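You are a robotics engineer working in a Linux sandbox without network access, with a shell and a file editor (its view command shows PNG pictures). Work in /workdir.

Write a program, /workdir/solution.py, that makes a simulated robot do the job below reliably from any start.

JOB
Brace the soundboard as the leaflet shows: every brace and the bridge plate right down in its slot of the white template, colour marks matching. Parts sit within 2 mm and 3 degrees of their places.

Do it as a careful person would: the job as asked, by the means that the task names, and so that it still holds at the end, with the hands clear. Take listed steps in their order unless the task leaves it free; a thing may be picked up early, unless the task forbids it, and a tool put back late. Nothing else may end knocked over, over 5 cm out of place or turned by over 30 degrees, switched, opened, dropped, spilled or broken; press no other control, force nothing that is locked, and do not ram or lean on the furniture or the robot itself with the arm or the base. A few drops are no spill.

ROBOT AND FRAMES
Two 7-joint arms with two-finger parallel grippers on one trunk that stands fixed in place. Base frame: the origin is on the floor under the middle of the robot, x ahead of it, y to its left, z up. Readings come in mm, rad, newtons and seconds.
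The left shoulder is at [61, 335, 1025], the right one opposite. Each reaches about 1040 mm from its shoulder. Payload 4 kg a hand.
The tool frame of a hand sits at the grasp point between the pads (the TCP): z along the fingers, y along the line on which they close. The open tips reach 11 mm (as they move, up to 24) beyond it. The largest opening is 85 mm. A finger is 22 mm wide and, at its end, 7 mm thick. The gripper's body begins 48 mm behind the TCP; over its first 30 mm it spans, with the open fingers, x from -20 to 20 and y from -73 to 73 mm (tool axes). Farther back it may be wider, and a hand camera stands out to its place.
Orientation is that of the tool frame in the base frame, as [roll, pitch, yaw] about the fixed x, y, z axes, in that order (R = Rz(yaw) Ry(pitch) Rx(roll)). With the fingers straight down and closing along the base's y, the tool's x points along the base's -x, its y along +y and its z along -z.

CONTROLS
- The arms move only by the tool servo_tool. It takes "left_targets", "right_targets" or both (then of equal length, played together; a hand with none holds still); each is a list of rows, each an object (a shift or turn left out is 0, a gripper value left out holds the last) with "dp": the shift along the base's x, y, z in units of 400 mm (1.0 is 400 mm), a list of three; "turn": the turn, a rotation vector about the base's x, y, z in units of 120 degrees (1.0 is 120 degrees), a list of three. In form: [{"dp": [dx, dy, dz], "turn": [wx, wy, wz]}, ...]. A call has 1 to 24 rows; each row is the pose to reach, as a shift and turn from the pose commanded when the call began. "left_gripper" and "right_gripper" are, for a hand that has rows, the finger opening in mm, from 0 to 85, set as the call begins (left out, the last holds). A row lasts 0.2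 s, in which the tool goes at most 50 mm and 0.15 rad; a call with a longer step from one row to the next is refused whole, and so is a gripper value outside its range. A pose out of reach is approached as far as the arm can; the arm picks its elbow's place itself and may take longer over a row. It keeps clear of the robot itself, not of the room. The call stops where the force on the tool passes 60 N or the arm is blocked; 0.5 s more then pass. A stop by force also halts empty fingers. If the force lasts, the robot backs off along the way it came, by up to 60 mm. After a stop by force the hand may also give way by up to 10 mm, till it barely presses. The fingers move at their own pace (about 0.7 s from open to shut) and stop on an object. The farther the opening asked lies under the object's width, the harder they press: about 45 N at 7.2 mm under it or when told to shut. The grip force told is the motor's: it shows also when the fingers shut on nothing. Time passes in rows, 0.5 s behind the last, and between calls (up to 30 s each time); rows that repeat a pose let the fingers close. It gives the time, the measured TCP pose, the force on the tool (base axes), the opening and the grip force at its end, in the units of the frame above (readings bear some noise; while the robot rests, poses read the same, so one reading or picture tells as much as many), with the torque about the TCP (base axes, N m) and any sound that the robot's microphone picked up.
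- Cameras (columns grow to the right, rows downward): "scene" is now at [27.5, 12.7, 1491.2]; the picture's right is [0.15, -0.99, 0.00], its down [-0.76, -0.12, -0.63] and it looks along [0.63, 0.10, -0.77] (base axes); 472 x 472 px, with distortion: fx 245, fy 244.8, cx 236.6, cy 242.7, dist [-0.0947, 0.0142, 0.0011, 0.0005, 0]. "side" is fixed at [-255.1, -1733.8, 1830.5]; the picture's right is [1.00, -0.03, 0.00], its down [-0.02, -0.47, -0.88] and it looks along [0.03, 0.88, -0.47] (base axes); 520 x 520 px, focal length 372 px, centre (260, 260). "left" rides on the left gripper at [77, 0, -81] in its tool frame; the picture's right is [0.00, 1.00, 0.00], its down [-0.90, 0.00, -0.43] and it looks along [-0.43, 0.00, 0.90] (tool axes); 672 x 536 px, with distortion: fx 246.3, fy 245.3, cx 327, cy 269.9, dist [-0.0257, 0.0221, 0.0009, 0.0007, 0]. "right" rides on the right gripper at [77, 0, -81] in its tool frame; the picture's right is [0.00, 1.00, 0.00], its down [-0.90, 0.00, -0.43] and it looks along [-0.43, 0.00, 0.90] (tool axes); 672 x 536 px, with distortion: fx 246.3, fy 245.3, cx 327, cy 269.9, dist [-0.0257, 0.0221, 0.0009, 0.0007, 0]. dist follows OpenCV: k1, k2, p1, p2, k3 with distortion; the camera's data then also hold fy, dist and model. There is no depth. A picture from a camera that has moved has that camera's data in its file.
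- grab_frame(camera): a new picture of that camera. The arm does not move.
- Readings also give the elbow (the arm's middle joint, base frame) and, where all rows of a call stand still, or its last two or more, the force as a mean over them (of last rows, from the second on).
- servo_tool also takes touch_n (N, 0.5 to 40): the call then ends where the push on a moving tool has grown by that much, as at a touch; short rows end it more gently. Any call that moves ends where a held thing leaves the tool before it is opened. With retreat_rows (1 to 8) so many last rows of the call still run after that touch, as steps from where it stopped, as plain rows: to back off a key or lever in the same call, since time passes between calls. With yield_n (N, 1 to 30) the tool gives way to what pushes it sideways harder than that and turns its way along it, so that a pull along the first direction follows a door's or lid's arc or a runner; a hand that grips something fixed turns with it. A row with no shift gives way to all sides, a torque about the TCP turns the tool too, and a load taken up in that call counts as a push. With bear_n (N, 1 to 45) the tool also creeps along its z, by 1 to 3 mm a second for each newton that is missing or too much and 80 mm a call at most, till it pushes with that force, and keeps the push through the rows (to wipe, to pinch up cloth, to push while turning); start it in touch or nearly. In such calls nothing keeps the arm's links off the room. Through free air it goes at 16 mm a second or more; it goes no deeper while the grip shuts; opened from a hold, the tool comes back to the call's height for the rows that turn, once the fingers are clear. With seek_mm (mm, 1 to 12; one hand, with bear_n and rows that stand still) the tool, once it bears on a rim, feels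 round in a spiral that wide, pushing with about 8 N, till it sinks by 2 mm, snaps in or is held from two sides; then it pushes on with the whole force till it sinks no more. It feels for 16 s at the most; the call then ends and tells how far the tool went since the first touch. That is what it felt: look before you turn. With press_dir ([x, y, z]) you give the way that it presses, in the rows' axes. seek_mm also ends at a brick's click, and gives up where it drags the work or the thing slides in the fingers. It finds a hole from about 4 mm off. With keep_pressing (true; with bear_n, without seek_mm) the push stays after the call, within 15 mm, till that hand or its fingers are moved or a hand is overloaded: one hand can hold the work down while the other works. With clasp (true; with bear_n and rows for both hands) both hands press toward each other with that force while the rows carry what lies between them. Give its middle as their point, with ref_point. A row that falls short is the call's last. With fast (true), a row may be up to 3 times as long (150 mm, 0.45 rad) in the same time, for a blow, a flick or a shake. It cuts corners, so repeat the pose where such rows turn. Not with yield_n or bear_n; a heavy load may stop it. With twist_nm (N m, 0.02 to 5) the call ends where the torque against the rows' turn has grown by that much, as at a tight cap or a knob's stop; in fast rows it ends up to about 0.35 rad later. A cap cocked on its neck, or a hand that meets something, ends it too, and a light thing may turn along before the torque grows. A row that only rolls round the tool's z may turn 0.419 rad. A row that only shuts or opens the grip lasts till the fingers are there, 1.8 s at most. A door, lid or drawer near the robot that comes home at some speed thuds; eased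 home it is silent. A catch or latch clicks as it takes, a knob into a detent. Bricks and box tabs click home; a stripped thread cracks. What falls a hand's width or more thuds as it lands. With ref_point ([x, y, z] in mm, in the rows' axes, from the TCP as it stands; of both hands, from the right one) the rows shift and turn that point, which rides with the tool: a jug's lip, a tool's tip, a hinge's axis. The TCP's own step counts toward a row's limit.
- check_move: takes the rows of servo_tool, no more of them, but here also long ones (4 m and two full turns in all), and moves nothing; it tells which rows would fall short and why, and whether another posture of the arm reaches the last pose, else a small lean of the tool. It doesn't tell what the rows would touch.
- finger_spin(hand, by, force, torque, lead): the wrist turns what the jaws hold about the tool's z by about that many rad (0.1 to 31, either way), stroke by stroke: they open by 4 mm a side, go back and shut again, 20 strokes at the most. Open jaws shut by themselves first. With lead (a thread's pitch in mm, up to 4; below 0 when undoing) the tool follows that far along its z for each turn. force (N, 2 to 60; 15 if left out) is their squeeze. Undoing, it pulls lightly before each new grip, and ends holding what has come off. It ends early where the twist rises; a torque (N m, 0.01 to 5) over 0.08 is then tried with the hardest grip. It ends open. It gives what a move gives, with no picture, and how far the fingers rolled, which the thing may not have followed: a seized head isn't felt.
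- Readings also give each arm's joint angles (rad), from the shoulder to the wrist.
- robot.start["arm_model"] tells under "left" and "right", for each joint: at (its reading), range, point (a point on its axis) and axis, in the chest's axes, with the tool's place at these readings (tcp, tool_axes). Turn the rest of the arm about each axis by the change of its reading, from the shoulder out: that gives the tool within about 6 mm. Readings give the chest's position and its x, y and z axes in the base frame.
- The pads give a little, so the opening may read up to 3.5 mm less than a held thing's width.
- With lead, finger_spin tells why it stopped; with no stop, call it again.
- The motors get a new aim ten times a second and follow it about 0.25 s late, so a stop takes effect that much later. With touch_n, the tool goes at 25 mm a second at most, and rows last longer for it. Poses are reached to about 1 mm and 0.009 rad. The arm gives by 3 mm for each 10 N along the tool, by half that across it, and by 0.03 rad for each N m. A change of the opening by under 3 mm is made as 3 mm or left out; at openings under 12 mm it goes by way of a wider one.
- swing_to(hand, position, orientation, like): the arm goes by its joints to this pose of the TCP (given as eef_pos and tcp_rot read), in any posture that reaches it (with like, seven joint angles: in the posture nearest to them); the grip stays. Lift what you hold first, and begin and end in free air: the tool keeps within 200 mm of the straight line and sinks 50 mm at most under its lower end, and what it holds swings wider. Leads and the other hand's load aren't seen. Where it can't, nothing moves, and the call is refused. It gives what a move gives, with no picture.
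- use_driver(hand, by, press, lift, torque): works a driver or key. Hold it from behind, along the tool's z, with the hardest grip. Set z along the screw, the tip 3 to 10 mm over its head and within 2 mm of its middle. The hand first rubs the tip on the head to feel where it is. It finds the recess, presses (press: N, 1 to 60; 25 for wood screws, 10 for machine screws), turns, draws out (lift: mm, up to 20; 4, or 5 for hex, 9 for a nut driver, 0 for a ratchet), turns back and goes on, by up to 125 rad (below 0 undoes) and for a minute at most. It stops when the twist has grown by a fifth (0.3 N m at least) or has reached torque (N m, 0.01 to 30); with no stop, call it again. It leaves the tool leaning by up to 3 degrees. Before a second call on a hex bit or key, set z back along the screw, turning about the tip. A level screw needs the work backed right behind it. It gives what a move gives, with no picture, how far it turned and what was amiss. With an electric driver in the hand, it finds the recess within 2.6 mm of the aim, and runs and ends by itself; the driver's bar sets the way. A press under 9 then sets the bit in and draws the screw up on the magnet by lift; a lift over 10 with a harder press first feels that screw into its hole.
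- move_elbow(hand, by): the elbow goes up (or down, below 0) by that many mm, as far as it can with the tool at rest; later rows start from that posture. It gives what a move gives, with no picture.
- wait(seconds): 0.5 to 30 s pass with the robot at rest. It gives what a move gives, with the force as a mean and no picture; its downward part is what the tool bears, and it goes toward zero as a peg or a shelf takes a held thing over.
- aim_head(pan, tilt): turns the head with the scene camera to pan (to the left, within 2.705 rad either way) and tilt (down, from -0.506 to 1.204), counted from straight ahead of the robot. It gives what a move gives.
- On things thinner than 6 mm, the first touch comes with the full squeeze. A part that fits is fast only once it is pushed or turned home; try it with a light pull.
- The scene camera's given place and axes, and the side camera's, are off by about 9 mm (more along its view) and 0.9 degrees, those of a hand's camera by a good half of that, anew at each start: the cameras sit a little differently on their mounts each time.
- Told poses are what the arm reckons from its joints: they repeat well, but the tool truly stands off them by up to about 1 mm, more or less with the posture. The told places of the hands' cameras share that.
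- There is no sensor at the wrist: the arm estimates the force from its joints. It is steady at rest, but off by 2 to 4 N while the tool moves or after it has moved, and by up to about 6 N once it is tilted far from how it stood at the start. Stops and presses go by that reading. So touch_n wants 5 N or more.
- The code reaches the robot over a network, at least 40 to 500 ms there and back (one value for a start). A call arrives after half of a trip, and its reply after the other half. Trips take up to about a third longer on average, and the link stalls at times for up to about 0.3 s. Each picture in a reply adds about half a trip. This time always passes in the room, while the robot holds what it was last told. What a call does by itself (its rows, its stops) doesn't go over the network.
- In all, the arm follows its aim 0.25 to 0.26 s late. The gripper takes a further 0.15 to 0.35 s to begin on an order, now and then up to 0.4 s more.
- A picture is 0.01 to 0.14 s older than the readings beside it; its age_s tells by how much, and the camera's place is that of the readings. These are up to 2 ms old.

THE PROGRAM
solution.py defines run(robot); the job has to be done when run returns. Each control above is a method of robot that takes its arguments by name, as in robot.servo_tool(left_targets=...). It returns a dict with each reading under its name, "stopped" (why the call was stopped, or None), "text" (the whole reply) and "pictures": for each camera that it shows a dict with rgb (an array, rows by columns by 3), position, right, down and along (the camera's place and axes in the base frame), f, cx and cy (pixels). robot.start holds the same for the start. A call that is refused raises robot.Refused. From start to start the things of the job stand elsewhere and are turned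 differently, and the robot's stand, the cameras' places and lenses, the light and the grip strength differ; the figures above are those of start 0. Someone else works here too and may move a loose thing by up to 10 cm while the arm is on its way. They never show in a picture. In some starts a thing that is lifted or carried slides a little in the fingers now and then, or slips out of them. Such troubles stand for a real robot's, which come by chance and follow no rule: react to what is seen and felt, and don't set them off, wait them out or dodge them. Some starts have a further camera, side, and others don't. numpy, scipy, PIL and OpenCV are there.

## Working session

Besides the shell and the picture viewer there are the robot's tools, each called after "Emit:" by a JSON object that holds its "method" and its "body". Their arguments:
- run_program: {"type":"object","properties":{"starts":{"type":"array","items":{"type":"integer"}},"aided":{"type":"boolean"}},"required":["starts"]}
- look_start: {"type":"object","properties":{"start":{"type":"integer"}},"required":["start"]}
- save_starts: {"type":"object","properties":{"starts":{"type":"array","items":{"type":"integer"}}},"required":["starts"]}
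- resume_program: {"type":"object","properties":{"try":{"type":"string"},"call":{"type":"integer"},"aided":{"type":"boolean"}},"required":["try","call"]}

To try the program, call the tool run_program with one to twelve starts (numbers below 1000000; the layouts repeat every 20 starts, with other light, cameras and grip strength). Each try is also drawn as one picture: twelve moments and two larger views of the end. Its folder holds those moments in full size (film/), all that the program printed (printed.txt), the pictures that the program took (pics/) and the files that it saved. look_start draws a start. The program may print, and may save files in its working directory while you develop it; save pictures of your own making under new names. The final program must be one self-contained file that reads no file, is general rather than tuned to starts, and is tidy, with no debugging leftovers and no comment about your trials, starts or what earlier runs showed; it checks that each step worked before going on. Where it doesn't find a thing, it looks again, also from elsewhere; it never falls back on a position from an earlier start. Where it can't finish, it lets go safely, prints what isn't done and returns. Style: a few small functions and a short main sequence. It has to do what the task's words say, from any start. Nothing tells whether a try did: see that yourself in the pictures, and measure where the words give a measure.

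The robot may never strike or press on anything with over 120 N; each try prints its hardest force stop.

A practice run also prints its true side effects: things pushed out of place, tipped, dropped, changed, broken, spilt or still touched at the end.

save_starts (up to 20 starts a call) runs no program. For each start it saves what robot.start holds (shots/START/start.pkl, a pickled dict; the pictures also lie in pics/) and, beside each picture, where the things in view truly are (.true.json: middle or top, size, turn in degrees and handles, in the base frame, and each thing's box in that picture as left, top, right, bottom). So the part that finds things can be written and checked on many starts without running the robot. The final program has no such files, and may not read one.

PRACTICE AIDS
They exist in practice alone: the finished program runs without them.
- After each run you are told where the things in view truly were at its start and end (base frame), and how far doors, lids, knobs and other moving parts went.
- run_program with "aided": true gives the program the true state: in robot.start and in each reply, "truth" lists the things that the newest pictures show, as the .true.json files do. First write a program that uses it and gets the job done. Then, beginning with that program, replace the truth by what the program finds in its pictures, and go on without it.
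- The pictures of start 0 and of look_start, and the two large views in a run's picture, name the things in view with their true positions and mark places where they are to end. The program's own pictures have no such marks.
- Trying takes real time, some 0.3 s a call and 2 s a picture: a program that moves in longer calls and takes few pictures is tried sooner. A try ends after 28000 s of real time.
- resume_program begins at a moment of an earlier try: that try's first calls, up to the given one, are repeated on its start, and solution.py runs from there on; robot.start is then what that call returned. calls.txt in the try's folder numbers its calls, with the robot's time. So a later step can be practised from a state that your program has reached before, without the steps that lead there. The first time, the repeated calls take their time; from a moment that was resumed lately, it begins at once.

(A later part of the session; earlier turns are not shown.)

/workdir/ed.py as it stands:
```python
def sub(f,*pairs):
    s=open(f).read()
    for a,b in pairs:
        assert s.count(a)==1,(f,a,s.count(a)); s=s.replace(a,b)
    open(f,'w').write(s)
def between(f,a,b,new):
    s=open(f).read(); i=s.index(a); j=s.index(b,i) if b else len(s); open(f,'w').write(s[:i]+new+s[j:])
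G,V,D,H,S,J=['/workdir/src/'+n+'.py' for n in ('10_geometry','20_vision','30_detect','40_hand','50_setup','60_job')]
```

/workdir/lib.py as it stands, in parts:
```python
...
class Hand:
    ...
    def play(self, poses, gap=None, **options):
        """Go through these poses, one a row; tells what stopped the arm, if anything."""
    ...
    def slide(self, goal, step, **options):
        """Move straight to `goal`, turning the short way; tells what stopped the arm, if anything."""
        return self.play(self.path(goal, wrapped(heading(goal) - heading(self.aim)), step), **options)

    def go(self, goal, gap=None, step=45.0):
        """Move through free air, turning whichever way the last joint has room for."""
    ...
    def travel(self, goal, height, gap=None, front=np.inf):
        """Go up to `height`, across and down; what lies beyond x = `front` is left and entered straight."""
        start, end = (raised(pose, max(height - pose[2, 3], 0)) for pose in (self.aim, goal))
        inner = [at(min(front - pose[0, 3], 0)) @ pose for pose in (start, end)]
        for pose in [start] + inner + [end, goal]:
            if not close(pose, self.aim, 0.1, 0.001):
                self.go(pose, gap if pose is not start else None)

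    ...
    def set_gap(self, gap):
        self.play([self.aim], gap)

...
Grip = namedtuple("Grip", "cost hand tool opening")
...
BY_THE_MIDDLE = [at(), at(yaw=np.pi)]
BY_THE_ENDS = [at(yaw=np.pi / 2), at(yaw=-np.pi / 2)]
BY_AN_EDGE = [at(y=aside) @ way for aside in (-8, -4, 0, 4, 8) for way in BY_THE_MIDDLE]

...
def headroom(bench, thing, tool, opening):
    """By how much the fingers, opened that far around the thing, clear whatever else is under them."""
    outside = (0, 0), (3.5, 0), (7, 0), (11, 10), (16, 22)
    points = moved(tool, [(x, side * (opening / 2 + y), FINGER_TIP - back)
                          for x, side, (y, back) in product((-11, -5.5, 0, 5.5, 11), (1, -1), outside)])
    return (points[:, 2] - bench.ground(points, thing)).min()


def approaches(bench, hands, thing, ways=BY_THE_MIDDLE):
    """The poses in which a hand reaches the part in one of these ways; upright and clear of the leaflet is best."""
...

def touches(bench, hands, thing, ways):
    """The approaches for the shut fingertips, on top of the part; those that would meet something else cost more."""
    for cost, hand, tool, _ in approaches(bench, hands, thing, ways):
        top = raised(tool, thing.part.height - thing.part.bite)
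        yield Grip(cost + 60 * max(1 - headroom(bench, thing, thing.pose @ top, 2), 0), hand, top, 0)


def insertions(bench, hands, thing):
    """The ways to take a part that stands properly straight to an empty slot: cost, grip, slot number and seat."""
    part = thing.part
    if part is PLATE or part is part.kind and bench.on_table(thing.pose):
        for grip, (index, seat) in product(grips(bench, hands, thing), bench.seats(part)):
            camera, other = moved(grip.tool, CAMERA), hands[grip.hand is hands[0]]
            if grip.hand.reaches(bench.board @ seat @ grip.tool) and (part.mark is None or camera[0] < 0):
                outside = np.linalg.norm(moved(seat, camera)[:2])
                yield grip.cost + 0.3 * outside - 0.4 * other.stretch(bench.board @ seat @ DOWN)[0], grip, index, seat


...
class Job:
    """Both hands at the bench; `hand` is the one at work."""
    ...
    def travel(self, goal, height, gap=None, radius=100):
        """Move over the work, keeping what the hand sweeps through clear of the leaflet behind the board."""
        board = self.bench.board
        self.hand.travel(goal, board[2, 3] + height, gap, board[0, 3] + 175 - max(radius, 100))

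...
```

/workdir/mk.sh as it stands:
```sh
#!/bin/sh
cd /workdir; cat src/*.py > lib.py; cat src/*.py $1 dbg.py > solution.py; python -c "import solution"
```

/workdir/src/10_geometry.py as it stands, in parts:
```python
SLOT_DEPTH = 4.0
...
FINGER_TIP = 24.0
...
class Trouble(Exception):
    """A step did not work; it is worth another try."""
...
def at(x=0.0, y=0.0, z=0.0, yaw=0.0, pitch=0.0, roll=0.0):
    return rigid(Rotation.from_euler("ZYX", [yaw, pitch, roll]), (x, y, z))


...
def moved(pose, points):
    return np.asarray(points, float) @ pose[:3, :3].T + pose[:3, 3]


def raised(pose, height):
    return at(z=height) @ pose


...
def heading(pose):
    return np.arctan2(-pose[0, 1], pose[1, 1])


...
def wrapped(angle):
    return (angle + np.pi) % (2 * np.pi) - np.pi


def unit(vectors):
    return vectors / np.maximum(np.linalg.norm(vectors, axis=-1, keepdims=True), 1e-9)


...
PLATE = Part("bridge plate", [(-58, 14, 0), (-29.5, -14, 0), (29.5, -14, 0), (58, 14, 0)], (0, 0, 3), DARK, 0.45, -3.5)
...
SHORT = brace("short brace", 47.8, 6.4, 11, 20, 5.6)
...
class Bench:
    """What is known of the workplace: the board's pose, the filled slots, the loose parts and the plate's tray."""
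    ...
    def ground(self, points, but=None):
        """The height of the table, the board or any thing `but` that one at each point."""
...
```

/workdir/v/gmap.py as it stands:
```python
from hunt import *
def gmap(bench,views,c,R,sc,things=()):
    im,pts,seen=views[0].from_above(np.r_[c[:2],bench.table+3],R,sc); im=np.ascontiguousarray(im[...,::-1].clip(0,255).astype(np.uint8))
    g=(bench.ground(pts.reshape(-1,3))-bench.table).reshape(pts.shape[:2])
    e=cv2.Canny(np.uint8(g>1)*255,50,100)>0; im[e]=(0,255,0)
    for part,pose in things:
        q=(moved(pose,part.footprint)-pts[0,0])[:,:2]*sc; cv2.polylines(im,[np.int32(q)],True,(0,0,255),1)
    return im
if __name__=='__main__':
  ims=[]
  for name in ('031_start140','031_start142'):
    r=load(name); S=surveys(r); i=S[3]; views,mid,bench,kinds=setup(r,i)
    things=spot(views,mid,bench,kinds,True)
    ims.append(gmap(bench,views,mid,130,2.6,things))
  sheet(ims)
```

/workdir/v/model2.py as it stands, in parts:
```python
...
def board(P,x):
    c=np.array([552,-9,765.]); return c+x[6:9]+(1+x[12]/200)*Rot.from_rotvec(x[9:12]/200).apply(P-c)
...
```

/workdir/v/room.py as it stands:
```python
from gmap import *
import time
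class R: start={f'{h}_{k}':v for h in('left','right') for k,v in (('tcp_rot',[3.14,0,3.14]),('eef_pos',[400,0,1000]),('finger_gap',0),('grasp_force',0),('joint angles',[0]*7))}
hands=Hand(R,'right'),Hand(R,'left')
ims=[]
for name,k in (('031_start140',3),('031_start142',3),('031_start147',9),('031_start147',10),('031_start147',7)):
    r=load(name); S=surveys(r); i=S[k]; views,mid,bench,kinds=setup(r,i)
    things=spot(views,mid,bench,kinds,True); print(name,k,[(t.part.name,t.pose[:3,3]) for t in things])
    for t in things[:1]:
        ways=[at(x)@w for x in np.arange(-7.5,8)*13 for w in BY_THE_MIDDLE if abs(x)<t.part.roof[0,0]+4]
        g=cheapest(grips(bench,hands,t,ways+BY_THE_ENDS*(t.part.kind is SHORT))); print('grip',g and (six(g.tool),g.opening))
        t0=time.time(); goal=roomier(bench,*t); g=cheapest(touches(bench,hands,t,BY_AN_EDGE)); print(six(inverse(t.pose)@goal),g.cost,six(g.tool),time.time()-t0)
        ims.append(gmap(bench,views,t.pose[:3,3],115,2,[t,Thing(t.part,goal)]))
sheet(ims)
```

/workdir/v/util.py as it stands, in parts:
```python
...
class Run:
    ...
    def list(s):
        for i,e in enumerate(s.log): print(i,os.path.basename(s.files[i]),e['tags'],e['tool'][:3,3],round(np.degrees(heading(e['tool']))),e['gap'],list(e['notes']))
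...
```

View /workdir/v/a.png

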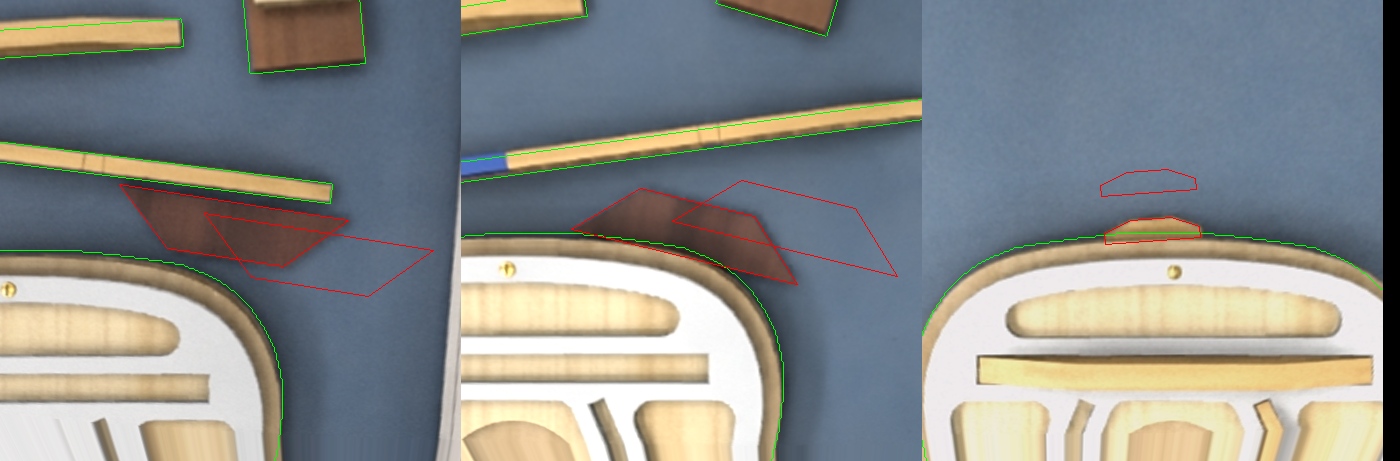

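```bash
cd /workdir; python - <<'E'
from ed import *
sub(J,("BY_AN_EDGE = [at(y=aside) @ way for aside in (-8, -4, 0, 4, 8) for way in BY_THE_MIDDLE]",
"BY_AN_EDGE = [at(y=aside) @ way for aside in range(-12, 13, 3) for way in BY_THE_MIDDLE + BY_THE_ENDS]"))
between(J,"def touches(","def insertions(",'''def touches(bench, hands, thing, ways):
    """The approaches that set the shut fingertips on top of the part; it costs more if they meet something else."""
    part, pose = thing
    for cost, hand, tool, _ in approaches(bench, hands, thing, ways):
        top = raised(tool, part.height - part.bite)
        _, y, z = moved(top, list(product((-11, 11), (-7, 7), [FINGER_TIP]))).T
        if max(y[z < part.height + 0.1].min(), -y[z < part.height + 0.1].max()) < part.width / 2 - 2:
            yield Grip(cost + 60 * max(1 - headroom(bench, thing, pose @ top, 2), 0), hand, top, 0)


''')
E
cat > sab_wall.py <<'E'


import random as _random, os as _os
_R = _random.Random(_os.urandom(8))
_SAB = dict(p=0.3, left=5, lying=0.4)
_hover = Job.hover
def _hover2(self, part, held, seat):
    if _SAB["left"] > 0 and _R.random() < (0.5 if part is PLATE or part is SHORT else 0.2):
        hand, width = self.hand, self.hand.gap
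        goal = raised(self.bench.board @ seat @ held, SLOT_DEPTH + 20)
        turn = wrapped(heading(goal) - heading(hand.aim))
        shares = np.linspace(0, 1, 400); line = hand.aim[:3, 3] + shares[:, None] * (goal - hand.aim)[:3, 3]
        hit = (Bench(self.bench.board).ground(line) > self.bench.table + 10).argmax()
        share = max(shares[hit] - _R.uniform(0, 10 + part.width) / np.linalg.norm((goal - hand.aim)[:2, 3]), 0)
        _SAB["left"] -= 1
        mid = at(*(hand.aim[:2, 3] + share * (goal - hand.aim)[:2, 3]), goal[2, 3], turn * share * _R.choice((0.2, 1))) @ at(*-hand.aim[:3, 3]) @ hand.aim
        front = self.bench.board[0, 3] + 175 - max(part.length / 2, 100)
        mid[0, 3] = min(mid[0, 3], front)
        self.travel(mid, held[2, 3] + 20, radius=part.length / 2)
        if _R.random() < _SAB["lying"] and width < 20:
            hand.slide(raised(hand.aim, 5) @ at(roll=_R.choice((-.6, .6))), 45)
            hand.set_gap(width + 14); hand.slide(raised(mid, 25), 45)
        else:
            d = unit((goal - mid)[:3, 3] * (1, 1, 0)) * _R.uniform(3, 12)
            back = at(*-4 * d) @ mid; back[0, 3] = min(back[0, 3], front)
            hand.go(back)
            hand.play([at(*k * d) @ back for k in range(1, 6)], width + 8)
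        hand.set_gap(max(width - 4, 0))
        raise Trouble("SABOTAGE")
    return _hover(self, part, held, seat)
Job.hover = _hover2
E
./mk.sh sab_wall.py; cd v; python room.py; cat reg.py; python reg.py '031*' | tail -5
```

```text
031_start140 3 [('bridge plate', array([ 701.08, -129.58,  740.14]))]
grip None
[-44.    -8.     0.18  -0.     0.06   0.  ] 336.88583206434186 [    0.       0.      27.    2221.44 -2221.44    -0.  ] 0.49557018280029297
031_start142 3 [('bridge plate', array([ 580.48, -270.96,  740.55]))]
grip None
[ 48.   -16.     0.03  -0.    -0.02  -0.  ] 271.8784739660073 [   0.     -3.     27.      0.   3141.59    0.  ] 0.5729475021362305
031_start147 9 [('short brace', array([ 546.53, -221.11,  740.9 ]))]
grip None
[ -0.   -24.     0.17  -0.    -0.21  -0.  ] 284.91968392177273 [    0.     -12.      30.4   2221.44 -2221.44    -0.  ] 0.4292900562286377
031_start147 10 []
031_start147 7 []
from resurvey import *
from multiprocessing import Pool
def one(d):
    r=Run(d); S=[i for i,e in enumerate(r.log) if 'things' in e['notes'] and 'get_ready' in e['tags']]
    T=[(part_of(t),np.array(t['centre'])) for t in layout(r.start) if part_of(t)]; found=[]; bench=None
    for i in S:
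        views,mid,b,kinds=setup(r,i); found+=spot(views,mid,b,kinds,False)
    near=lambda t,p,c: t.part is p and np.linalg.norm(t.pose[:2,3]-c[:2])<4
    miss=[(p.name[:7],c.round().tolist()) for p,c in T if not any(near(t,p,c) for t in found)]
    false=[(t.part.name[:7],t.pose[:3,3].round().tolist()) for t in found if not any(near(t,p,c) for p,c in T)]
    return d[-12:],len(S),len(T),len(found),miss,false,r.gains('right').round(2)
if __name__=='__main__':
    cv2.setNumThreads(1)
    for x in Pool(2).map(one,sorted(glob.glob('/workdir/runs/'+sys.argv[1]))): print(*x)
031_start149 2 12 12 [] [] [1.04 1.01 1.03]
031_start150 2 12 12 [] [] [0.86 0.83 0.82]
031_start151 2 12 12 [] [] [0.96 0.93 0.92]
031_start155 2 12 12 [] [] [0.96 0.9  0.9 ]
031_start166 2 12 12 [] [] [0.91 0.86 0.84]
```

Emit:
{"method": "run_program", "body": {"starts": [141,145,146,148,152,153,154,156,157,158]}}

```text
start 141: the program ran to its end; ended at 1608 s after 1134 calls; force stops 0; side effects: none; picture: runs/032_start141/film.png
truly, at the start (base frame, mm): red-marked cross brace middle [487.0, 330.0, 747.0], turned 4.0 degrees; blue-marked cross brace middle [444.0, -172.0, 747.0], turned -7.0 degrees; thick upper brace middle [397.0, -218.0, 748.0], turned 1.0 degrees; long tone bar middle [405.0, 384.0, 747.0], turned 10.0 degrees; short tone bar middle [356.0, 471.0, 747.0], turned -34.0 degrees; short brace middle [588.0, 389.0, 745.0], turned -128.0 degrees; short brace middle [541.0, 439.0, 745.0], turned 20.0 degrees; short brace middle [475.0, 445.0, 745.0], turned 48.0 degrees; short brace middle [389.0, -252.0, 745.0], turned -18.0 degrees; short brace middle [379.0, -324.0, 745.0], turned -20.0 degrees; short brace middle [505.0, -303.0, 745.0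], turned 21.0 degrees; rosewood bridge plate middle [626.0, -267.0, 759.0], turned -2.0 degrees; wing nut middle [502.0, 722.0, 759.0], turned -48.0 degrees; spruce soundboard middle [452.0, 91.0, 754.0], turned -90.0 degrees; wing nut middle [457.0, 722.0, 759.0], turned -48.0 degrees; brass locating pin middle [550.0, 752.0, 766.0], turned -90.0 degrees
truly, at the end (base frame, mm): red-marked cross brace middle [430.0, 103.0, 770.0], turned -43.0 degrees; blue-marked cross brace middle [474.0, 103.0, 770.0], turned -137.0 degrees; thick upper brace middle [452.0, -58.0, 771.0], turned -180.0 degrees; long tone bar middle [466.0, 192.0, 769.0], turned -164.0 degrees; short tone bar middle [424.0, 227.0, 769.0], turned -156.0 degrees; short brace middle [344.0, 129.0, 768.0], turned 47.0 degrees; short brace middle [523.0, 95.0, 768.0], turned -48.0 degrees; short brace middle [559.0, 129.0, 768.0], turned -46.0 degrees; short brace middle [402.0, -20.0, 768.0], turned 113.0 degrees; short brace middle [502.0, -20.0, 768.0], turned -113.0 degrees; short brace middle [381.0, 95.0, 768.0], turned 47.0 degrees; rosewood bridge plate middle [451.0, 136.0, 764.0], turned -90.0 degrees; spruce soundboard middle [452.0, 91.0, 754.0], turned -90.0 degrees; blue fret eraser middle [547.0, -630.0, 752.0], turned -97.0 degrees; brass slide middle [567.0, -715.0, 769.0], turned -90.0 degrees; leaflet middle [749.0, 82.0, 873.0], turned -89.0 degrees
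Trouble: SABOTAGE.
Trouble: the thick upper brace is no longer where it was seen.
Trouble: SABOTAGE.
Trouble: SABOTAGE.
Trouble: the long tone bar is not between the fingers.
Trouble: the long tone bar is not between the fingers.
Trouble: the long tone bar is not between the fingers.
Trouble: SABOTAGE.
Trouble: SABOTAGE.

start 145: the program ran to its end; ended at 1095 s after 730 calls; force stops 0; side effects: none; picture: runs/032_start145/film.png
truly, at the start (base frame, mm): red-marked cross brace middle [451.0, 368.0, 747.0], turned -2.0 degrees; blue-marked cross brace middle [417.0, -153.0, 747.0], turned 2.0 degrees; thick upper brace middle [357.0, -206.0, 748.0], turned 12.0 degrees; long tone bar middle [436.0, 545.0, 747.0], turned 161.0 degrees; short tone bar middle [321.0, 484.0, 747.0], turned 81.0 degrees; short brace middle [584.0, 435.0, 745.0], turned -21.0 degrees; short brace middle [481.0, 442.0, 745.0], turned -66.0 degrees; short brace middle [568.0, 495.0, 745.0], turned -3.0 degrees; short brace middle [356.0, -313.0, 745.0], turned -30.0 degrees; short brace middle [329.0, -254.0, 745.0], turned -177.0 degrees; short brace middle [510.0, -241.0, 745.0], turned 5.0 degrees; rosewood bridge plate middle [598.0, -293.0, 759.0], turned 5.0 degrees; spruce soundboard middle [452.0, 91.0, 754.0], turned -90.0 degrees; wing nut middle [457.0, 722.0, 759.0], turned -48.0 degrees; wing nut middle [502.0, 722.0, 759.0], turned -48.0 degrees; brass locating pin middle [550.0, 752.0, 766.0], turned -90.0 degrees
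truly, at the end (base frame, mm): red-marked cross brace middle [429.0, 103.0, 770.0], turned -43.0 degrees; blue-marked cross brace middle [474.0, 103.0, 770.0], turned -137.0 degrees; thick upper brace middle [451.0, -58.0, 771.0], turned 0.0 degrees; long tone bar middle [467.0, 193.0, 769.0], turned -164.0 degrees; short tone bar middle [424.0, 226.0, 769.0], turned -156.0 degrees; short brace middle [345.0, 129.0, 768.0], turned -133.0 degrees; short brace middle [559.0, 129.0, 768.0], turned 133.0 degrees; short brace middle [523.0, 95.0, 768.0], turned -48.0 degrees; short brace middle [403.0, -21.0, 768.0], turned 113.0 degrees; short brace middle [501.0, -21.0, 768.0], turned 67.0 degrees; short brace middle [381.0, 95.0, 768.0], turned -133.0 degrees; rosewood bridge plate middle [452.0, 136.0, 764.0], turned -90.0 degrees; spruce soundboard middle [452.0, 91.0, 754.0], turned -90.0 degrees; blue fret eraser middle [547.0, -630.0, 752.0], turned -97.0 degrees; brass slide middle [567.0, -715.0, 769.0], turned -90.0 degrees; red pick tin middle [647.0, -645.0, 751.0], turned -82.0 degrees
Trouble: SABOTAGE.
Trouble: SABOTAGE.
Trouble: SABOTAGE.
Trouble: SABOTAGE.

start 146: the program ran to its end; ended at 1342 s after 767 calls; force stops 0; side effects: none; picture: runs/032_start146/film.png
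truly, at the start (base frame, mm): red-marked cross brace middle [583.0, 299.0, 747.0], turned 6.0 degrees; blue-marked cross brace middle [592.0, -199.0, 747.0], turned 4.0 degrees; thick upper brace middle [536.0, -282.0, 748.0], turned 2.0 degrees; long tone bar middle [527.0, 402.0, 747.0], turned -177.0 degrees; short tone bar middle [591.0, 491.0, 747.0], turned -123.0 degrees; short brace middle [671.0, 348.0, 745.0], turned -1.0 degrees; short brace middle [820.0, 376.0, 745.0], turned 41.0 degrees; short brace middle [731.0, 429.0, 745.0], turned -138.0 degrees; short brace middle [511.0, -349.0, 745.0], turned -37.0 degrees; short brace middle [470.0, -391.0, 745.0], turned -10.0 degrees; short brace middle [605.0, -367.0, 745.0], turned 19.0 degrees; rosewood bridge plate middle [714.0, -309.0, 759.0], turned 30.0 degrees; spruce soundboard middle [602.0, 41.0, 754.0], turned -90.0 degrees; wing nut middle [607.0, 672.0, 759.0], turned -48.0 degrees; bridge plate rest middle [714.0, -309.0, 748.0], turned -60.0 degrees; wing nut middle [652.0, 672.0, 759.0], turned -48.0 degrees
truly, at the end (base frame, mm): red-marked cross brace middle [580.0, 52.0, 770.0], turned -43.0 degrees; blue-marked cross brace middle [624.0, 52.0, 770.0], turned -137.0 degrees; thick upper brace middle [602.0, -108.0, 771.0], turned 180.0 degrees; long tone bar middle [617.0, 142.0, 769.0], turned 16.0 degrees; short tone bar middle [574.0, 176.0, 769.0], turned -157.0 degrees; short brace middle [709.0, 78.0, 768.0], turned -47.0 degrees; short brace middle [496.0, 79.0, 768.0], turned -133.0 degrees; short brace middle [531.0, 44.0, 768.0], turned 47.0 degrees; short brace middle [652.0, -71.0, 768.0], turned -113.0 degrees; short brace middle [673.0, 45.0, 768.0], turned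 -47.0 degrees; short brace middle [552.0, -71.0, 768.0], turned -67.0 degrees; rosewood bridge plate middle [601.0, 86.0, 764.0], turned -90.0 degrees; spruce soundboard middle [602.0, 41.0, 754.0], turned -90.0 degrees; leaflet middle [943.0, 120.0, 873.0], turned -97.0 degrees; blue fret eraser middle [697.0, -680.0, 752.0], turned -97.0 degrees; bridge plate rest middle [714.0, -309.0, 748.0], turned -60.0 degrees
Trouble: SABOTAGE.
Trouble: SABOTAGE.
Trouble: SABOTAGE.
Trouble: SABOTAGE.
Trouble: SABOTAGE.

start 148: the program ran to its end; ended at 1531 s after 1032 calls; force stops 0; side effects: none; picture: runs/032_start148/film.png
truly, at the start (base frame, mm): red-marked cross brace middle [519.0, 224.0, 747.0], turned 2.0 degrees; blue-marked cross brace middle [543.0, -257.0, 747.0], turned 2.0 degrees; thick upper brace middle [482.0, -325.0, 748.0], turned -3.0 degrees; long tone bar middle [759.0, 299.0, 747.0], turned -85.0 degrees; short tone bar middle [423.0, 367.0, 747.0], turned -18.0 degrees; short brace middle [514.0, 326.0, 745.0], turned -84.0 degrees; short brace middle [667.0, 309.0, 745.0], turned -10.0 degrees; short brace middle [676.0, 371.0, 745.0], turned -121.0 degrees; short brace middle [451.0, -287.0, 745.0], turned -3.0 degrees; short brace middle [439.0, -411.0, 745.0], turned 168.0 degrees; short brace middle [611.0, -300.0, 745.0], turned 15.0 degrees; rosewood bridge plate middle [707.0, -361.0, 759.0], turned -16.0 degrees; spruce soundboard middle [552.0, -9.0, 754.0], turned -90.0 degrees
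truly, at the end (base frame, mm): red-marked cross brace middle [530.0, 3.0, 770.0], turned -43.0 degrees; blue-marked cross brace middle [574.0, 3.0, 770.0], turned -137.0 degrees; thick upper brace middle [552.0, -158.0, 771.0], turned 180.0 degrees; long tone bar middle [566.0, 93.0, 769.0], turned 16.0 degrees; short tone bar middle [524.0, 127.0, 769.0], turned 23.0 degrees; short brace middle [659.0, 30.0, 768.0], turned 133.0 degrees; short brace middle [482.0, -5.0, 768.0], turned -133.0 degrees; short brace middle [503.0, -120.0, 768.0], turned 113.0 degrees; short brace middle [445.0, 29.0, 768.0], turned 47.0 degrees; short brace middle [601.0, -121.0, 768.0], turned 67.0 degrees; short brace middle [623.0, -5.0, 768.0], turned -47.0 degrees; rosewood bridge plate middle [552.0, 36.0, 764.0], turned -90.0 degrees; spruce soundboard middle [552.0, -9.0, 754.0], turned -90.0 degrees; leaflet middle [895.0, -54.0, 873.0], turned -85.0 degrees; blue fret eraser middle [647.0, -730.0, 752.0], turned -97.0 degrees; brass slide middle [667.0, -815.0, 769.0], turned -90.0 degrees
Trouble: SABOTAGE.
Trouble: the thick upper brace is no longer where it was seen.
Trouble: the thick upper brace is no longer where it was seen.
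Trouble: the thick upper brace is no longer where it was seen.
Trouble: the thick upper brace is no longer where it was seen.
Trouble: the thick upper brace is no longer where it was seen.
Trouble: the short brace is no longer where it was seen.
Trouble: SABOTAGE.
Trouble: SABOTAGE.
Trouble: SABOTAGE.
Trouble: SABOTAGE.
Trouble: the short brace is not between the fingers.
Trouble: the short brace is not between the fingers.

start 152: the program ran to its end; ended at 1834 s after 1307 calls; force stops 0; side effects: none; picture: runs/032_start152/film.png
truly, at the start (base frame, mm): red-marked cross brace middle [588.0, 332.0, 747.0], turned 1.0 degrees; blue-marked cross brace middle [575.0, -178.0, 747.0], turned 3.0 degrees; thick upper brace middle [558.0, -219.0, 748.0], turned 0.0 degrees; long tone bar middle [606.0, 383.0, 747.0], turned 3.0 degrees; short tone bar middle [511.0, 468.0, 747.0], turned 160.0 degrees; short brace middle [783.0, 404.0, 745.0], turned 113.0 degrees; short brace middle [838.0, 464.0, 745.0], turned -125.0 degrees; short brace middle [656.0, 465.0, 745.0], turned 84.0 degrees; short brace middle [510.0, -311.0, 745.0], turned -29.0 degrees; short brace middle [431.0, -290.0, 745.0], turned -22.0 degrees; short brace middle [654.0, -316.0, 745.0], turned 25.0 degrees; rosewood bridge plate middle [822.0, -279.0, 759.0], turned -29.0 degrees; wing nut middle [607.0, 722.0, 759.0], turned -48.0 degrees; wing nut middle [652.0, 722.0, 759.0], turned -48.0 degrees; brass locating pin middle [700.0, 752.0, 766.0], turned -90.0 degrees; wing nut middle [607.0, 780.0, 759.0], turned -70.0 degrees
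truly, at the end (base frame, mm): red-marked cross brace middle [580.0, 102.0, 770.0], turned -43.0 degrees; blue-marked cross brace middle [624.0, 102.0, 770.0], turned -137.0 degrees; thick upper brace middle [601.0, -58.0, 771.0], turned -180.0 degrees; long tone bar middle [616.0, 193.0, 769.0], turned 16.0 degrees; short tone bar middle [574.0, 226.0, 769.0], turned -156.0 degrees; short brace middle [673.0, 94.0, 768.0], turned 133.0 degrees; short brace middle [531.0, 95.0, 768.0], turned 47.0 degrees; short brace middle [652.0, -21.0, 768.0], turned 67.0 degrees; short brace middle [552.0, -20.0, 768.0], turned 112.0 degrees; rosewood bridge plate middle [602.0, 136.0, 764.0], turned -90.0 degrees; wing nut middle [607.0, 722.0, 759.0], turned -48.0 degrees; wing nut middle [652.0, 722.0, 759.0], turned -48.0 degrees; wing nut middle [607.0, 780.0, 759.0], turned -70.0 degrees; blue fret eraser middle [697.0, -630.0, 752.0], turned -97.0 degrees; wing nut middle [652.0, 780.0, 759.0], turned -70.0 degrees; brass slide middle [717.0, -715.0, 769.0], turned -90.0 degrees
Trouble: the thick upper brace is no longer where it was seen.
Trouble: the thick upper brace is no longer where it was seen.
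Trouble: the thick upper brace is no longer where it was seen.
Trouble: the thick upper brace is no longer where it was seen.
Trouble: the thick upper brace is no longer where it was seen.
Trouble: SABOTAGE.
Trouble: SABOTAGE.
Trouble: the left arm stopped: stopped in row 1 (left hand): the held thing left the tool; the commanded pose is now the measured one.
Trouble: SABOTAGE.
Trouble: SABOTAGE.
Trouble: SABOTAGE.
Trouble: the board is not to be seen.
Trouble: the short brace is not between the fingers.
Trouble: the short brace is not between the fingers.
Trouble: the short brace is not between the fingers.
Trouble: the short brace is not between the fingers.
Trouble: the short brace is not between the fingers.
Trouble: the short brace is not between the fingers.
Trouble: the short brace is not between the fingers.
Trouble: the short brace is not between the fingers.
Trouble: the short brace is not between the fingers.
Trouble: the short brace is not between the fingers.
Trouble: the short brace is not between the fingers.
Trouble: the short brace is not between the fingers.
Trouble: the short brace is not between the fingers.
Trouble: the short brace is not between the fingers.
Stopped, as no try was left. Not in place: short brace.

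start 153: the program ran to its end; ended at 1126 s after 630 calls; force stops 0; side effects: none; picture: runs/032_start153/film.png
truly, at the start (base frame, mm): red-marked cross brace middle [376.0, 410.0, 747.0], turned 1.0 degrees; blue-marked cross brace middle [394.0, -114.0, 747.0], turned 2.0 degrees; thick upper brace middle [350.0, -160.0, 748.0], turned -8.0 degrees; long tone bar middle [323.0, 472.0, 747.0], turned 2.0 degrees; short tone bar middle [284.0, 543.0, 747.0], turned 162.0 degrees; short brace middle [579.0, 428.0, 745.0], turned -33.0 degrees; short brace middle [490.0, 530.0, 745.0], turned 32.0 degrees; short brace middle [398.0, 571.0, 745.0], turned 103.0 degrees; short brace middle [309.0, -235.0, 745.0], turned -26.0 degrees; short brace middle [245.0, -258.0, 745.0], turned 4.0 degrees; short brace middle [450.0, -227.0, 745.0], turned 20.0 degrees; rosewood bridge plate middle [538.0, -248.0, 759.0], turned -3.0 degrees; spruce soundboard middle [402.0, 141.0, 754.0], turned -90.0 degrees; wing nut middle [407.0, 772.0, 759.0], turned -48.0 degrees; wing nut middle [452.0, 772.0, 759.0], turned -48.0 degrees; brass locating pin middle [500.0, 802.0, 766.0], turned -90.0 degrees
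truly, at the end (base frame, mm): red-marked cross brace middle [380.0, 153.0, 770.0], turned -43.0 degrees; blue-marked cross brace middle [424.0, 153.0, 770.0], turned -137.0 degrees; thick upper brace middle [401.0, -8.0, 771.0], turned -180.0 degrees; long tone bar middle [417.0, 243.0, 769.0], turned 16.0 degrees; short tone bar middle [374.0, 277.0, 769.0], turned 24.0 degrees; short brace middle [579.0, 428.0, 745.0], turned -33.0 degrees; short brace middle [475.0, 351.0, 745.0], turned -12.0 degrees; short brace middle [402.0, -108.0, 745.0], turned 0.0 degrees; short brace middle [309.0, -235.0, 745.0], turned -26.0 degrees; short brace middle [245.0, -258.0, 745.0], turned 4.0 degrees; short brace middle [450.0, -227.0, 745.0], turned 20.0 degrees; rosewood bridge plate middle [402.0, 186.0, 764.0], turned -90.0 degrees; blue fret eraser middle [497.0, -580.0, 752.0], turned -97.0 degrees; brass slide middle [517.0, -665.0, 769.0], turned -90.0 degrees; red pick tin middle [597.0, -595.0, 751.0], turned -82.0 degrees; wing nut middle [407.0, 772.0, 759.0], turned -48.0 degrees
Trouble: the blue cross brace is no longer where it was seen.
Trouble: SABOTAGE.
Trouble: SABOTAGE.
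Trouble: the short brace is not between the fingers.
Trouble: the right arm stopped: it fell short.
Trouble: the right arm stopped: it fell short.
Trouble: the right arm stopped: it fell short.
Trouble: the right arm stopped: it fell short.
Trouble: the right arm stopped: it fell short.
Trouble: the right arm stopped: it fell short.
Trouble: the right arm stopped: it fell short.
Trouble: the right arm stopped: it fell short.
Trouble: the right arm stopped: it fell short.
Trouble: the right arm stopped: it fell short.
Stopped, as no try was left. Not in place: short brace, short brace, short brace, short brace, short brace, short brace.

start 154: the program ran to its end; ended at 1347 s after 871 calls; force stops 0; side effects: none; picture: runs/032_start154/film.png
truly, at the start (base frame, mm): red-marked cross brace middle [519.0, 347.0, 747.0], turned -10.0 degrees; blue-marked cross brace middle [573.0, -146.0, 747.0], turned 4.0 degrees; thick upper brace middle [485.0, -208.0, 748.0], turned 9.0 degrees; long tone bar middle [509.0, 413.0, 747.0], turned -1.0 degrees; short tone bar middle [463.0, 525.0, 747.0], turned 99.0 degrees; short brace middle [723.0, 385.0, 745.0], turned -2.0 degrees; short brace middle [681.0, 480.0, 745.0], turned -156.0 degrees; short brace middle [547.0, 528.0, 745.0], turned 139.0 degrees; short brace middle [565.0, -318.0, 745.0], turned 24.0 degrees; short brace middle [476.0, -316.0, 745.0], turned 78.0 degrees; short brace middle [509.0, -270.0, 745.0], turned 2.0 degrees; rosewood bridge plate middle [667.0, -250.0, 759.0], turned -27.0 degrees; wing nut middle [557.0, 722.0, 759.0], turned -48.0 degrees; wing nut middle [602.0, 722.0, 759.0], turned -48.0 degrees; brass locating pin middle [650.0, 752.0, 766.0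], turned -90.0 degrees; wing nut middle [557.0, 780.0, 759.0], turned -70.0 degrees
truly, at the end (base frame, mm): red-marked cross brace middle [530.0, 102.0, 770.0], turned -43.0 degrees; blue-marked cross brace middle [574.0, 102.0, 770.0], turned -137.0 degrees; thick upper brace middle [552.0, -58.0, 771.0], turned 180.0 degrees; long tone bar middle [567.0, 192.0, 769.0], turned 16.0 degrees; short tone bar middle [524.0, 226.0, 769.0], turned -156.0 degrees; short brace middle [481.0, 95.0, 768.0], turned -134.0 degrees; short brace middle [623.0, 95.0, 768.0], turned 133.0 degrees; short brace middle [445.0, 128.0, 768.0], turned 47.0 degrees; short brace middle [502.0, -21.0, 768.0], turned 112.0 degrees; short brace middle [601.0, -21.0, 768.0], turned 68.0 degrees; short brace middle [659.0, 129.0, 768.0], turned -46.0 degrees; rosewood bridge plate middle [552.0, 136.0, 764.0], turned -90.0 degrees; spruce soundboard middle [552.0, 91.0, 754.0], turned -90.0 degrees; wing nut middle [557.0, 722.0, 759.0], turned -48.0 degrees; leaflet middle [851.0, 36.0, 873.0], turned -87.0 degrees; wing nut board middle [602.0, 780.0, 750.0], turned -90.0 degrees
Trouble: SABOTAGE.
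Trouble: SABOTAGE.
Trouble: the short brace is no longer where it was seen.
Trouble: SABOTAGE.
Trouble: the short brace is not between the fingers.
Trouble: SABOTAGE.
Trouble: SABOTAGE.

start 156: the program ran to its end; ended at 1298 s after 918 calls; force stops 0; side effects: none; picture: runs/032_start156/film.png
truly, at the start (base frame, mm): red-marked cross brace middle [481.0, 320.0, 747.0], turned 0.0 degrees; blue-marked cross brace middle [514.0, -209.0, 747.0], turned 4.0 degrees; thick upper brace middle [505.0, -281.0, 748.0], turned 0.0 degrees; long tone bar middle [445.0, 416.0, 747.0], turned 163.0 degrees; short tone bar middle [745.0, 315.0, 747.0], turned 167.0 degrees; short brace middle [526.0, 355.0, 745.0], turned -12.0 degrees; short brace middle [635.0, 372.0, 745.0], turned 13.0 degrees; short brace middle [670.0, 410.0, 745.0], turned -1.0 degrees; short brace middle [380.0, -351.0, 745.0], turned 11.0 degrees; short brace middle [518.0, -312.0, 745.0], turned 4.0 degrees; short brace middle [466.0, -354.0, 745.0], turned -14.0 degrees; rosewood bridge plate middle [660.0, -332.0, 759.0], turned 4.0 degrees; spruce soundboard middle [502.0, 41.0, 754.0], turned -90.0 degrees; wing nut middle [507.0, 672.0, 759.0], turned -48.0 degrees; wing nut middle [552.0, 672.0, 759.0], turned -48.0 degrees; wing nut middle [507.0, 730.0, 759.0], turned -70.0 degrees
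truly, at the end (base frame, mm): red-marked cross brace middle [480.0, 53.0, 770.0], turned -43.0 degrees; blue-marked cross brace middle [524.0, 53.0, 770.0], turned -137.0 degrees; thick upper brace middle [501.0, -108.0, 771.0], turned -180.0 degrees; long tone bar middle [516.0, 142.0, 769.0], turned 16.0 degrees; short tone bar middle [475.0, 177.0, 769.0], turned -156.0 degrees; short brace middle [610.0, 79.0, 768.0], turned -47.0 degrees; short brace middle [430.0, 45.0, 768.0], turned -133.0 degrees; short brace middle [395.0, 79.0, 768.0], turned 47.0 degrees; short brace middle [552.0, -71.0, 768.0], turned 67.0 degrees; short brace middle [573.0, 45.0, 768.0], turned 133.0 degrees; short brace middle [452.0, -70.0, 768.0], turned -67.0 degrees; rosewood bridge plate middle [503.0, 87.0, 764.0], turned -90.0 degrees; spruce soundboard middle [502.0, 41.0, 754.0], turned -90.0 degrees; blue fret eraser middle [597.0, -680.0, 752.0], turned -97.0 degrees; brass slide middle [617.0, -765.0, 769.0], turned -90.0 degrees; leaflet middle [847.0, -40.0, 873.0], turned -100.0 degrees
Trouble: SABOTAGE.
Trouble: SABOTAGE.
Trouble: SABOTAGE.
Trouble: the right arm stopped: stopped in row 4 (right hand): the held thing left the tool; the commanded pose is now the measured one.
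Trouble: SABOTAGE.
Trouble: SABOTAGE.
Trouble: the left arm stopped: stopped in row 7 (left hand): the held thing left the tool; the commanded pose is now the measured one.

start 157: the program ran to its end; ended at 1106 s after 832 calls; force stops 0; side effects: none; picture: runs/032_start157/film.png
truly, at the start (base frame, mm): red-marked cross brace middle [503.0, 231.0, 747.0], turned 2.0 degrees; blue-marked cross brace middle [495.0, -271.0, 747.0], turned -179.0 degrees; thick upper brace middle [421.0, -303.0, 748.0], turned -1.0 degrees; long tone bar middle [497.0, 327.0, 747.0], turned -134.0 degrees; short tone bar middle [644.0, 446.0, 747.0], turned 157.0 degrees; short brace middle [644.0, 284.0, 745.0], turned -26.0 degrees; short brace middle [628.0, 342.0, 745.0], turned 94.0 degrees; short brace middle [596.0, 376.0, 745.0], turned 104.0 degrees; short brace middle [501.0, -349.0, 745.0], turned 17.0 degrees; short brace middle [384.0, -416.0, 745.0], turned 119.0 degrees; short brace middle [384.0, -357.0, 745.0], turned -21.0 degrees; rosewood bridge plate middle [648.0, -390.0, 759.0], turned 13.0 degrees; spruce soundboard middle [502.0, -9.0, 754.0], turned -90.0 degrees
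truly, at the end (base frame, mm): red-marked cross brace middle [480.0, 3.0, 770.0], turned -43.0 degrees; blue-marked cross brace middle [523.0, 2.0, 770.0], turned -137.0 degrees; thick upper brace middle [502.0, -158.0, 771.0], turned 0.0 degrees; long tone bar middle [516.0, 93.0, 769.0], turned 15.0 degrees; short tone bar middle [474.0, 127.0, 769.0], turned -156.0 degrees; short brace middle [453.0, -120.0, 768.0], turned -67.0 degrees; short brace middle [395.0, 29.0, 768.0], turned 47.0 degrees; short brace middle [431.0, -5.0, 768.0], turned -133.0 degrees; short brace middle [608.0, 29.0, 768.0], turned -47.0 degrees; short brace middle [573.0, -5.0, 768.0], turned -47.0 degrees; short brace middle [551.0, -120.0, 768.0], turned 68.0 degrees; rosewood bridge plate middle [503.0, 36.0, 764.0], turned -90.0 degrees; spruce soundboard middle [502.0, -9.0, 754.0], turned -90.0 degrees; blue fret eraser middle [597.0, -730.0, 752.0], turned -97.0 degrees; leaflet middle [823.0, 111.0, 873.0], turned -81.0 degrees; bridge plate rest middle [648.0, -390.0, 748.0], turned -77.0 degrees
Trouble: the thick upper brace is no longer where it was seen.
Trouble: the thick upper brace is no longer where it was seen.
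Trouble: the thick upper brace is no longer where it was seen.
Trouble: the thick upper brace is no longer where it was seen.
Trouble: the thick upper brace is no longer where it was seen.
Trouble: SABOTAGE.
Trouble: SABOTAGE.
Trouble: SABOTAGE.
Trouble: SABOTAGE.
Trouble: SABOTAGE.

start 158: the program ran to its end; ended at 1008 s after 769 calls; force stops 0; side effects: none; picture: runs/032_start158/film.png
truly, at the start (base frame, mm): red-marked cross brace middle [508.0, 235.0, 747.0], turned 3.0 degrees; blue-marked cross brace middle [558.0, -257.0, 747.0], turned -6.0 degrees; thick upper brace middle [533.0, -319.0, 748.0], turned 4.0 degrees; long tone bar middle [738.0, 348.0, 747.0], turned 67.0 degrees; short tone bar middle [533.0, 452.0, 747.0], turned -100.0 degrees; short brace middle [571.0, 328.0, 745.0], turned 21.0 degrees; short brace middle [652.0, 336.0, 745.0], turned 34.0 degrees; short brace middle [513.0, 294.0, 745.0], turned 9.0 degrees; short brace middle [474.0, -411.0, 745.0], turned -18.0 degrees; short brace middle [408.0, -424.0, 745.0], turned 97.0 degrees; short brace middle [591.0, -427.0, 745.0], turned -29.0 degrees; rosewood bridge plate middle [709.0, -376.0, 759.0], turned -14.0 degrees; spruce soundboard middle [552.0, -9.0, 754.0], turned -90.0 degrees; wing nut middle [557.0, 622.0, 759.0], turned -48.0 degrees; wing nut middle [602.0, 622.0, 759.0], turned -48.0 degrees; brass locating pin middle [650.0, 652.0, 766.0], turned -90.0 degrees
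truly, at the end (base frame, mm): red-marked cross brace middle [530.0, 3.0, 770.0], turned -43.0 degrees; blue-marked cross brace middle [574.0, 3.0, 770.0], turned -137.0 degrees; thick upper brace middle [552.0, -157.0, 771.0], turned 0.0 degrees; long tone bar middle [566.0, 93.0, 769.0], turned 16.0 degrees; short tone bar middle [524.0, 126.0, 769.0], turned 24.0 degrees; short brace middle [659.0, 29.0, 768.0], turned -47.0 degrees; short brace middle [481.0, -5.0, 768.0], turned -133.0 degrees; short brace middle [623.0, -5.0, 768.0], turned 134.0 degrees; short brace middle [602.0, -120.0, 768.0], turned -113.0 degrees; short brace middle [502.0, -121.0, 768.0], turned -67.0 degrees; short brace middle [445.0, 29.0, 768.0], turned 47.0 degrees; rosewood bridge plate middle [552.0, 36.0, 764.0], turned -90.0 degrees; spruce soundboard middle [552.0, -9.0, 754.0], turned -90.0 degrees; wing nut middle [557.0, 622.0, 759.0], turned -48.0 degrees; wing nut middle [557.0, 680.0, 759.0], turned -70.0 degrees; wing nut middle [602.0, 622.0, 759.0], turned -48.0 degrees
Trouble: SABOTAGE.
Trouble: the thick upper brace is no longer where it was seen.
Trouble: the thick upper brace is no longer where it was seen.
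Trouble: SABOTAGE.
Trouble: SABOTAGE.
Trouble: SABOTAGE.
Trouble: SABOTAGE.
```

```bash
cd /workdir; for s in 148 152 157 158 141; do echo == $s; grep -n -B4 -A6 "thick upper brace is no" runs/032_start$s/log.txt | cut -c1-200 | grep -v "down\|felt\|held" | head -24; done
```

```text
== 148
21-  thick upper brace right grip 1.00 z 739.7 gap 12.0 F 26 [ 0.06 -0.21 -0.14]
22-TROUBLE SABOTAGE
23-survey right [ 510.24 -214.89  740.02] [('thick u~', 505, -274, 740)]
24-survey right [ 497.29 -317.88  740.02] [('thick u~', 506, -273, 741)]
25:  see 0.50 [ 0.53 -0.08 -0.57 -0.    0.31  0.3 ]TROUBLE the thick upper brace is no longer where it was seen
26-survey right [ 479.67 -283.32  740.02] [('thick u~', 505, -273, 740)]
27-survey right [ 497.52 -317.23  740.02] [('thick u~', 506, -273, 741)]
28:  see 0.50 [ 0.67 -0.1  -0.58 -0.    0.34 -0.22]TROUBLE the thick upper brace is no longer where it was seen
29-survey right [ 474.42 -283.07  740.02] [('thick u~', 505, -273, 740)]
30-survey right [ 497.48 -317.2   740.02] [('thick u~', 506, -273, 742)]
31:  see 0.50 [ 0.86  0.16 -0.56 -0.    0.34  0.09]TROUBLE the thick upper brace is no longer where it was seen
32-survey right [ 479.99 -244.84  740.02] [('thick u~', 505, -274, 740)]
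33-survey right [ 497.4  -317.57  740.02] [('thick u~', 506, -273, 741)]
34:  see 0.50 [ 0.71 -0.19 -0.57 -0.    0.31 -0.28]TROUBLE the thick upper brace is no longer where it was seen
35-survey right [ 460.66 -262.    740.02] [('thick u~', 506, -273, 740)]
36-survey right [ 497.71 -317.31  740.02] [('thick u~', 505, -273, 741)]
37:  see 0.50 [ 0.66  0.11 -0.54 -0.    0.29  0.59]TROUBLE the thick upper brace is no longer where it was seen
38-survey right [ 442.48 -247.8   740.02] [('thick u~', 506, -273, 740)]
39-survey right [ 497.58 -317.39  740.02] [('thick u~', 505, -273, 741)]
40-  see 0.83 [ 0.51 -0.06 -0.61 -0.    0.35 -0.28]  see 0.96 [-0.07  0.01 -0.46 -0.    0.58 -0.34]
41-  thick upper brace right grip 1.00 z 740.0 gap 16.0 F 26 [0.32 0.38 0.08]
42-  over
43-  laid out
== 152
22:  see 0.50 [ 0.36 -0.81 -0.38  0.    0.2  -2.86]TROUBLE the thick upper brace is no longer where it was seen
23-survey right [ 611.57 -215.65  739.89] [('thick u', 558, -219, 740)]
24-survey right [ 550.99 -263.19  739.89] [('thick u', 558, -219, 742)]
25:  see 0.50 [ 0.03 -1.01 -0.38  0.    0.18 -0.74]TROUBLE the thick upper brace is no longer where it was seen
26-survey right [ 610.35 -228.84  739.89] [('thick u', 558, -219, 740)]
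27-survey right [ 551.07 -263.12  739.89] [('thick u', 558, -219, 741)]
28:  see 0.50 [ 0.45  0.77 -0.39 -0.    0.17 -0.97]TROUBLE the thick upper brace is no longer where it was seen
29-survey right [ 503.76 -222.57  739.89] [('thick u', 558, -219, 740)]
30-survey right [ 551.38 -263.39  739.89] [('thick u', 558, -219, 741)]
31:  see 0.50 [ 0.21  1.   -0.38 -0.    0.19 -2.08]TROUBLE the thick upper brace is no longer where it was seen
32-survey right [ 511.38 -228.99  739.89] [('thick u', 558, -219, 740)]
33-survey right [ 551.4  -263.29  739.89] [('thick u', 558, -219, 742)]
34:  see 0.50 [ 0.31  0.9  -0.34 -0.    0.16 -1.02]TROUBLE the thick upper brace is no longer where it was seen
35-survey right [ 498.29 -224.68  739.89] [('thick u', 558, -219, 741)]
36-survey right [ 551.33 -263.29  739.89] [('thick u', 558, -219, 741)]
37-  see 0.75 [ 0.16  0.83 -0.4   0.    0.2  -1.24]  see 1.00 [-0.22  0.17 -0.31  0.    0.28 -0.78]
38-  thick upper brace right grip 1.00 z 740.5 gap 11.8 F 26 [ 0.1  -0.56 -5.8 ]
== 157
16-  blue cross brace right grip 0.78 z 740.4 gap 8.0 F 42 [0.12 0.42 0.69]
20:  see 0.50 [ 0.59  0.31 -0.38 -0.    0.28  0.5 ]TROUBLE the thick upper brace is no longer where it was seen
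21-survey right [ 369.93 -321.39  740.22] [('thick u', 421, -303, 740)]
22-survey right [ 408.98 -346.18  740.22] [('thick u', 421, -303, 741)]
23:  see 0.50 [ 0.77 -0.11 -0.34  0.    0.13 -1.16]TROUBLE the thick upper brace is no longer where it was seen
24-survey right [ 354.29 -311.52  740.22] [('thick u', 421, -303, 741)]
25-survey right [ 409.04 -346.2   740.22] [('thick u', 421, -303, 742)]
26:  see 0.50 [ 0.95 -0.36 -0.28 -0.    0.07 -0.78]TROUBLE the thick upper brace is no longer where it was seen
27-survey right [ 459.71 -322.29  740.22] [('thick u', 421, -303, 740)]
28-survey right [ 408.76 -346.25  740.22] [('thick u', 421, -303, 742)]
29:  see 0.50 [ 0.57  0.19 -0.31  0.    0.18 -0.94]TROUBLE the thick upper brace is no longer where it was seen
30-survey right [ 376.38 -280.63  740.22] [('thick u', 421, -303, 740)]
31-survey right [ 409.02 -346.31  740.22] [('thick u', 421, -303, 742)]
32:  see 0.50 [ 0.71 -0.28 -0.35  0.    0.21 -0.53]TROUBLE the thick upper brace is no longer where it was seen
33-survey right [ 447.91 -295.48  740.22] [('thick u', 421, -303, 740)]
34-survey right [ 408.75 -346.29  740.22] [('thick u', 421, -303, 741)]
35-  see 0.75 [ 1.06 -0.18 -0.4   0.    0.26 -0.99]  see 1.00 [-0.39  0.05 -0.42  0.    0.3   0.37]
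36-  thick upper brace right grip 1.00 z 740.4 gap 12.0 F 28 [-0.06  0.33  0.16]
== 158
26:  see 0.50 [ 0.72  0.17 -0.34 -0.    0.13  0.2 ]TROUBLE the thick upper brace is no longer where it was seen
27-survey right [ 500.66 -342.78  739.96] [('thick u', 534, -319, 740)]
28-survey right [ 530.82 -363.36  739.96] [('thick u', 533, -319, 741)]
29:  see 0.50 [ 1.18  0.05 -0.34 -0.    0.12 -1.51]TROUBLE the thick upper brace is no longer where it was seen
30-survey right [ 595.23 -331.31  739.96] [('thick u', 533, -319, 740)]
31-survey right [ 530.59 -363.37  739.96] [('thick u', 533, -319, 741)]
32-  see 1.00 [ 0.66  0.15 -0.47 -0.    0.21 -0.92]  see 1.00 [-0.06  0.03 -0.32 -0.    0.36  0.19]
33-  thick upper brace right grip 1.00 z 740.2 gap 12.0 F 30 [ 0.15 -0.28  0.22]
== 141
24:  see 0.50 [ 0.6   0.5  -0.36 -0.    0.16 -0.11]TROUBLE the thick upper brace is no longer where it was seen
25-survey right [ 448.42 -198.74  739.25] [('thick u', 397, -219, 739)]
26-survey right [ 388.88 -262.58  739.25] [('thick u', 397, -218, 740)]
27-  see 1.00 [ 0.52  0.18 -0.47 -0.    0.29 -0.49]  see 1.00 [ 0.01  0.13 -0.32 -0.    0.46 -0.32]
28-  thick upper brace right grip 1.00 z 739.7 gap 12.0 F 25 [0.22 0.26 2.32]
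```

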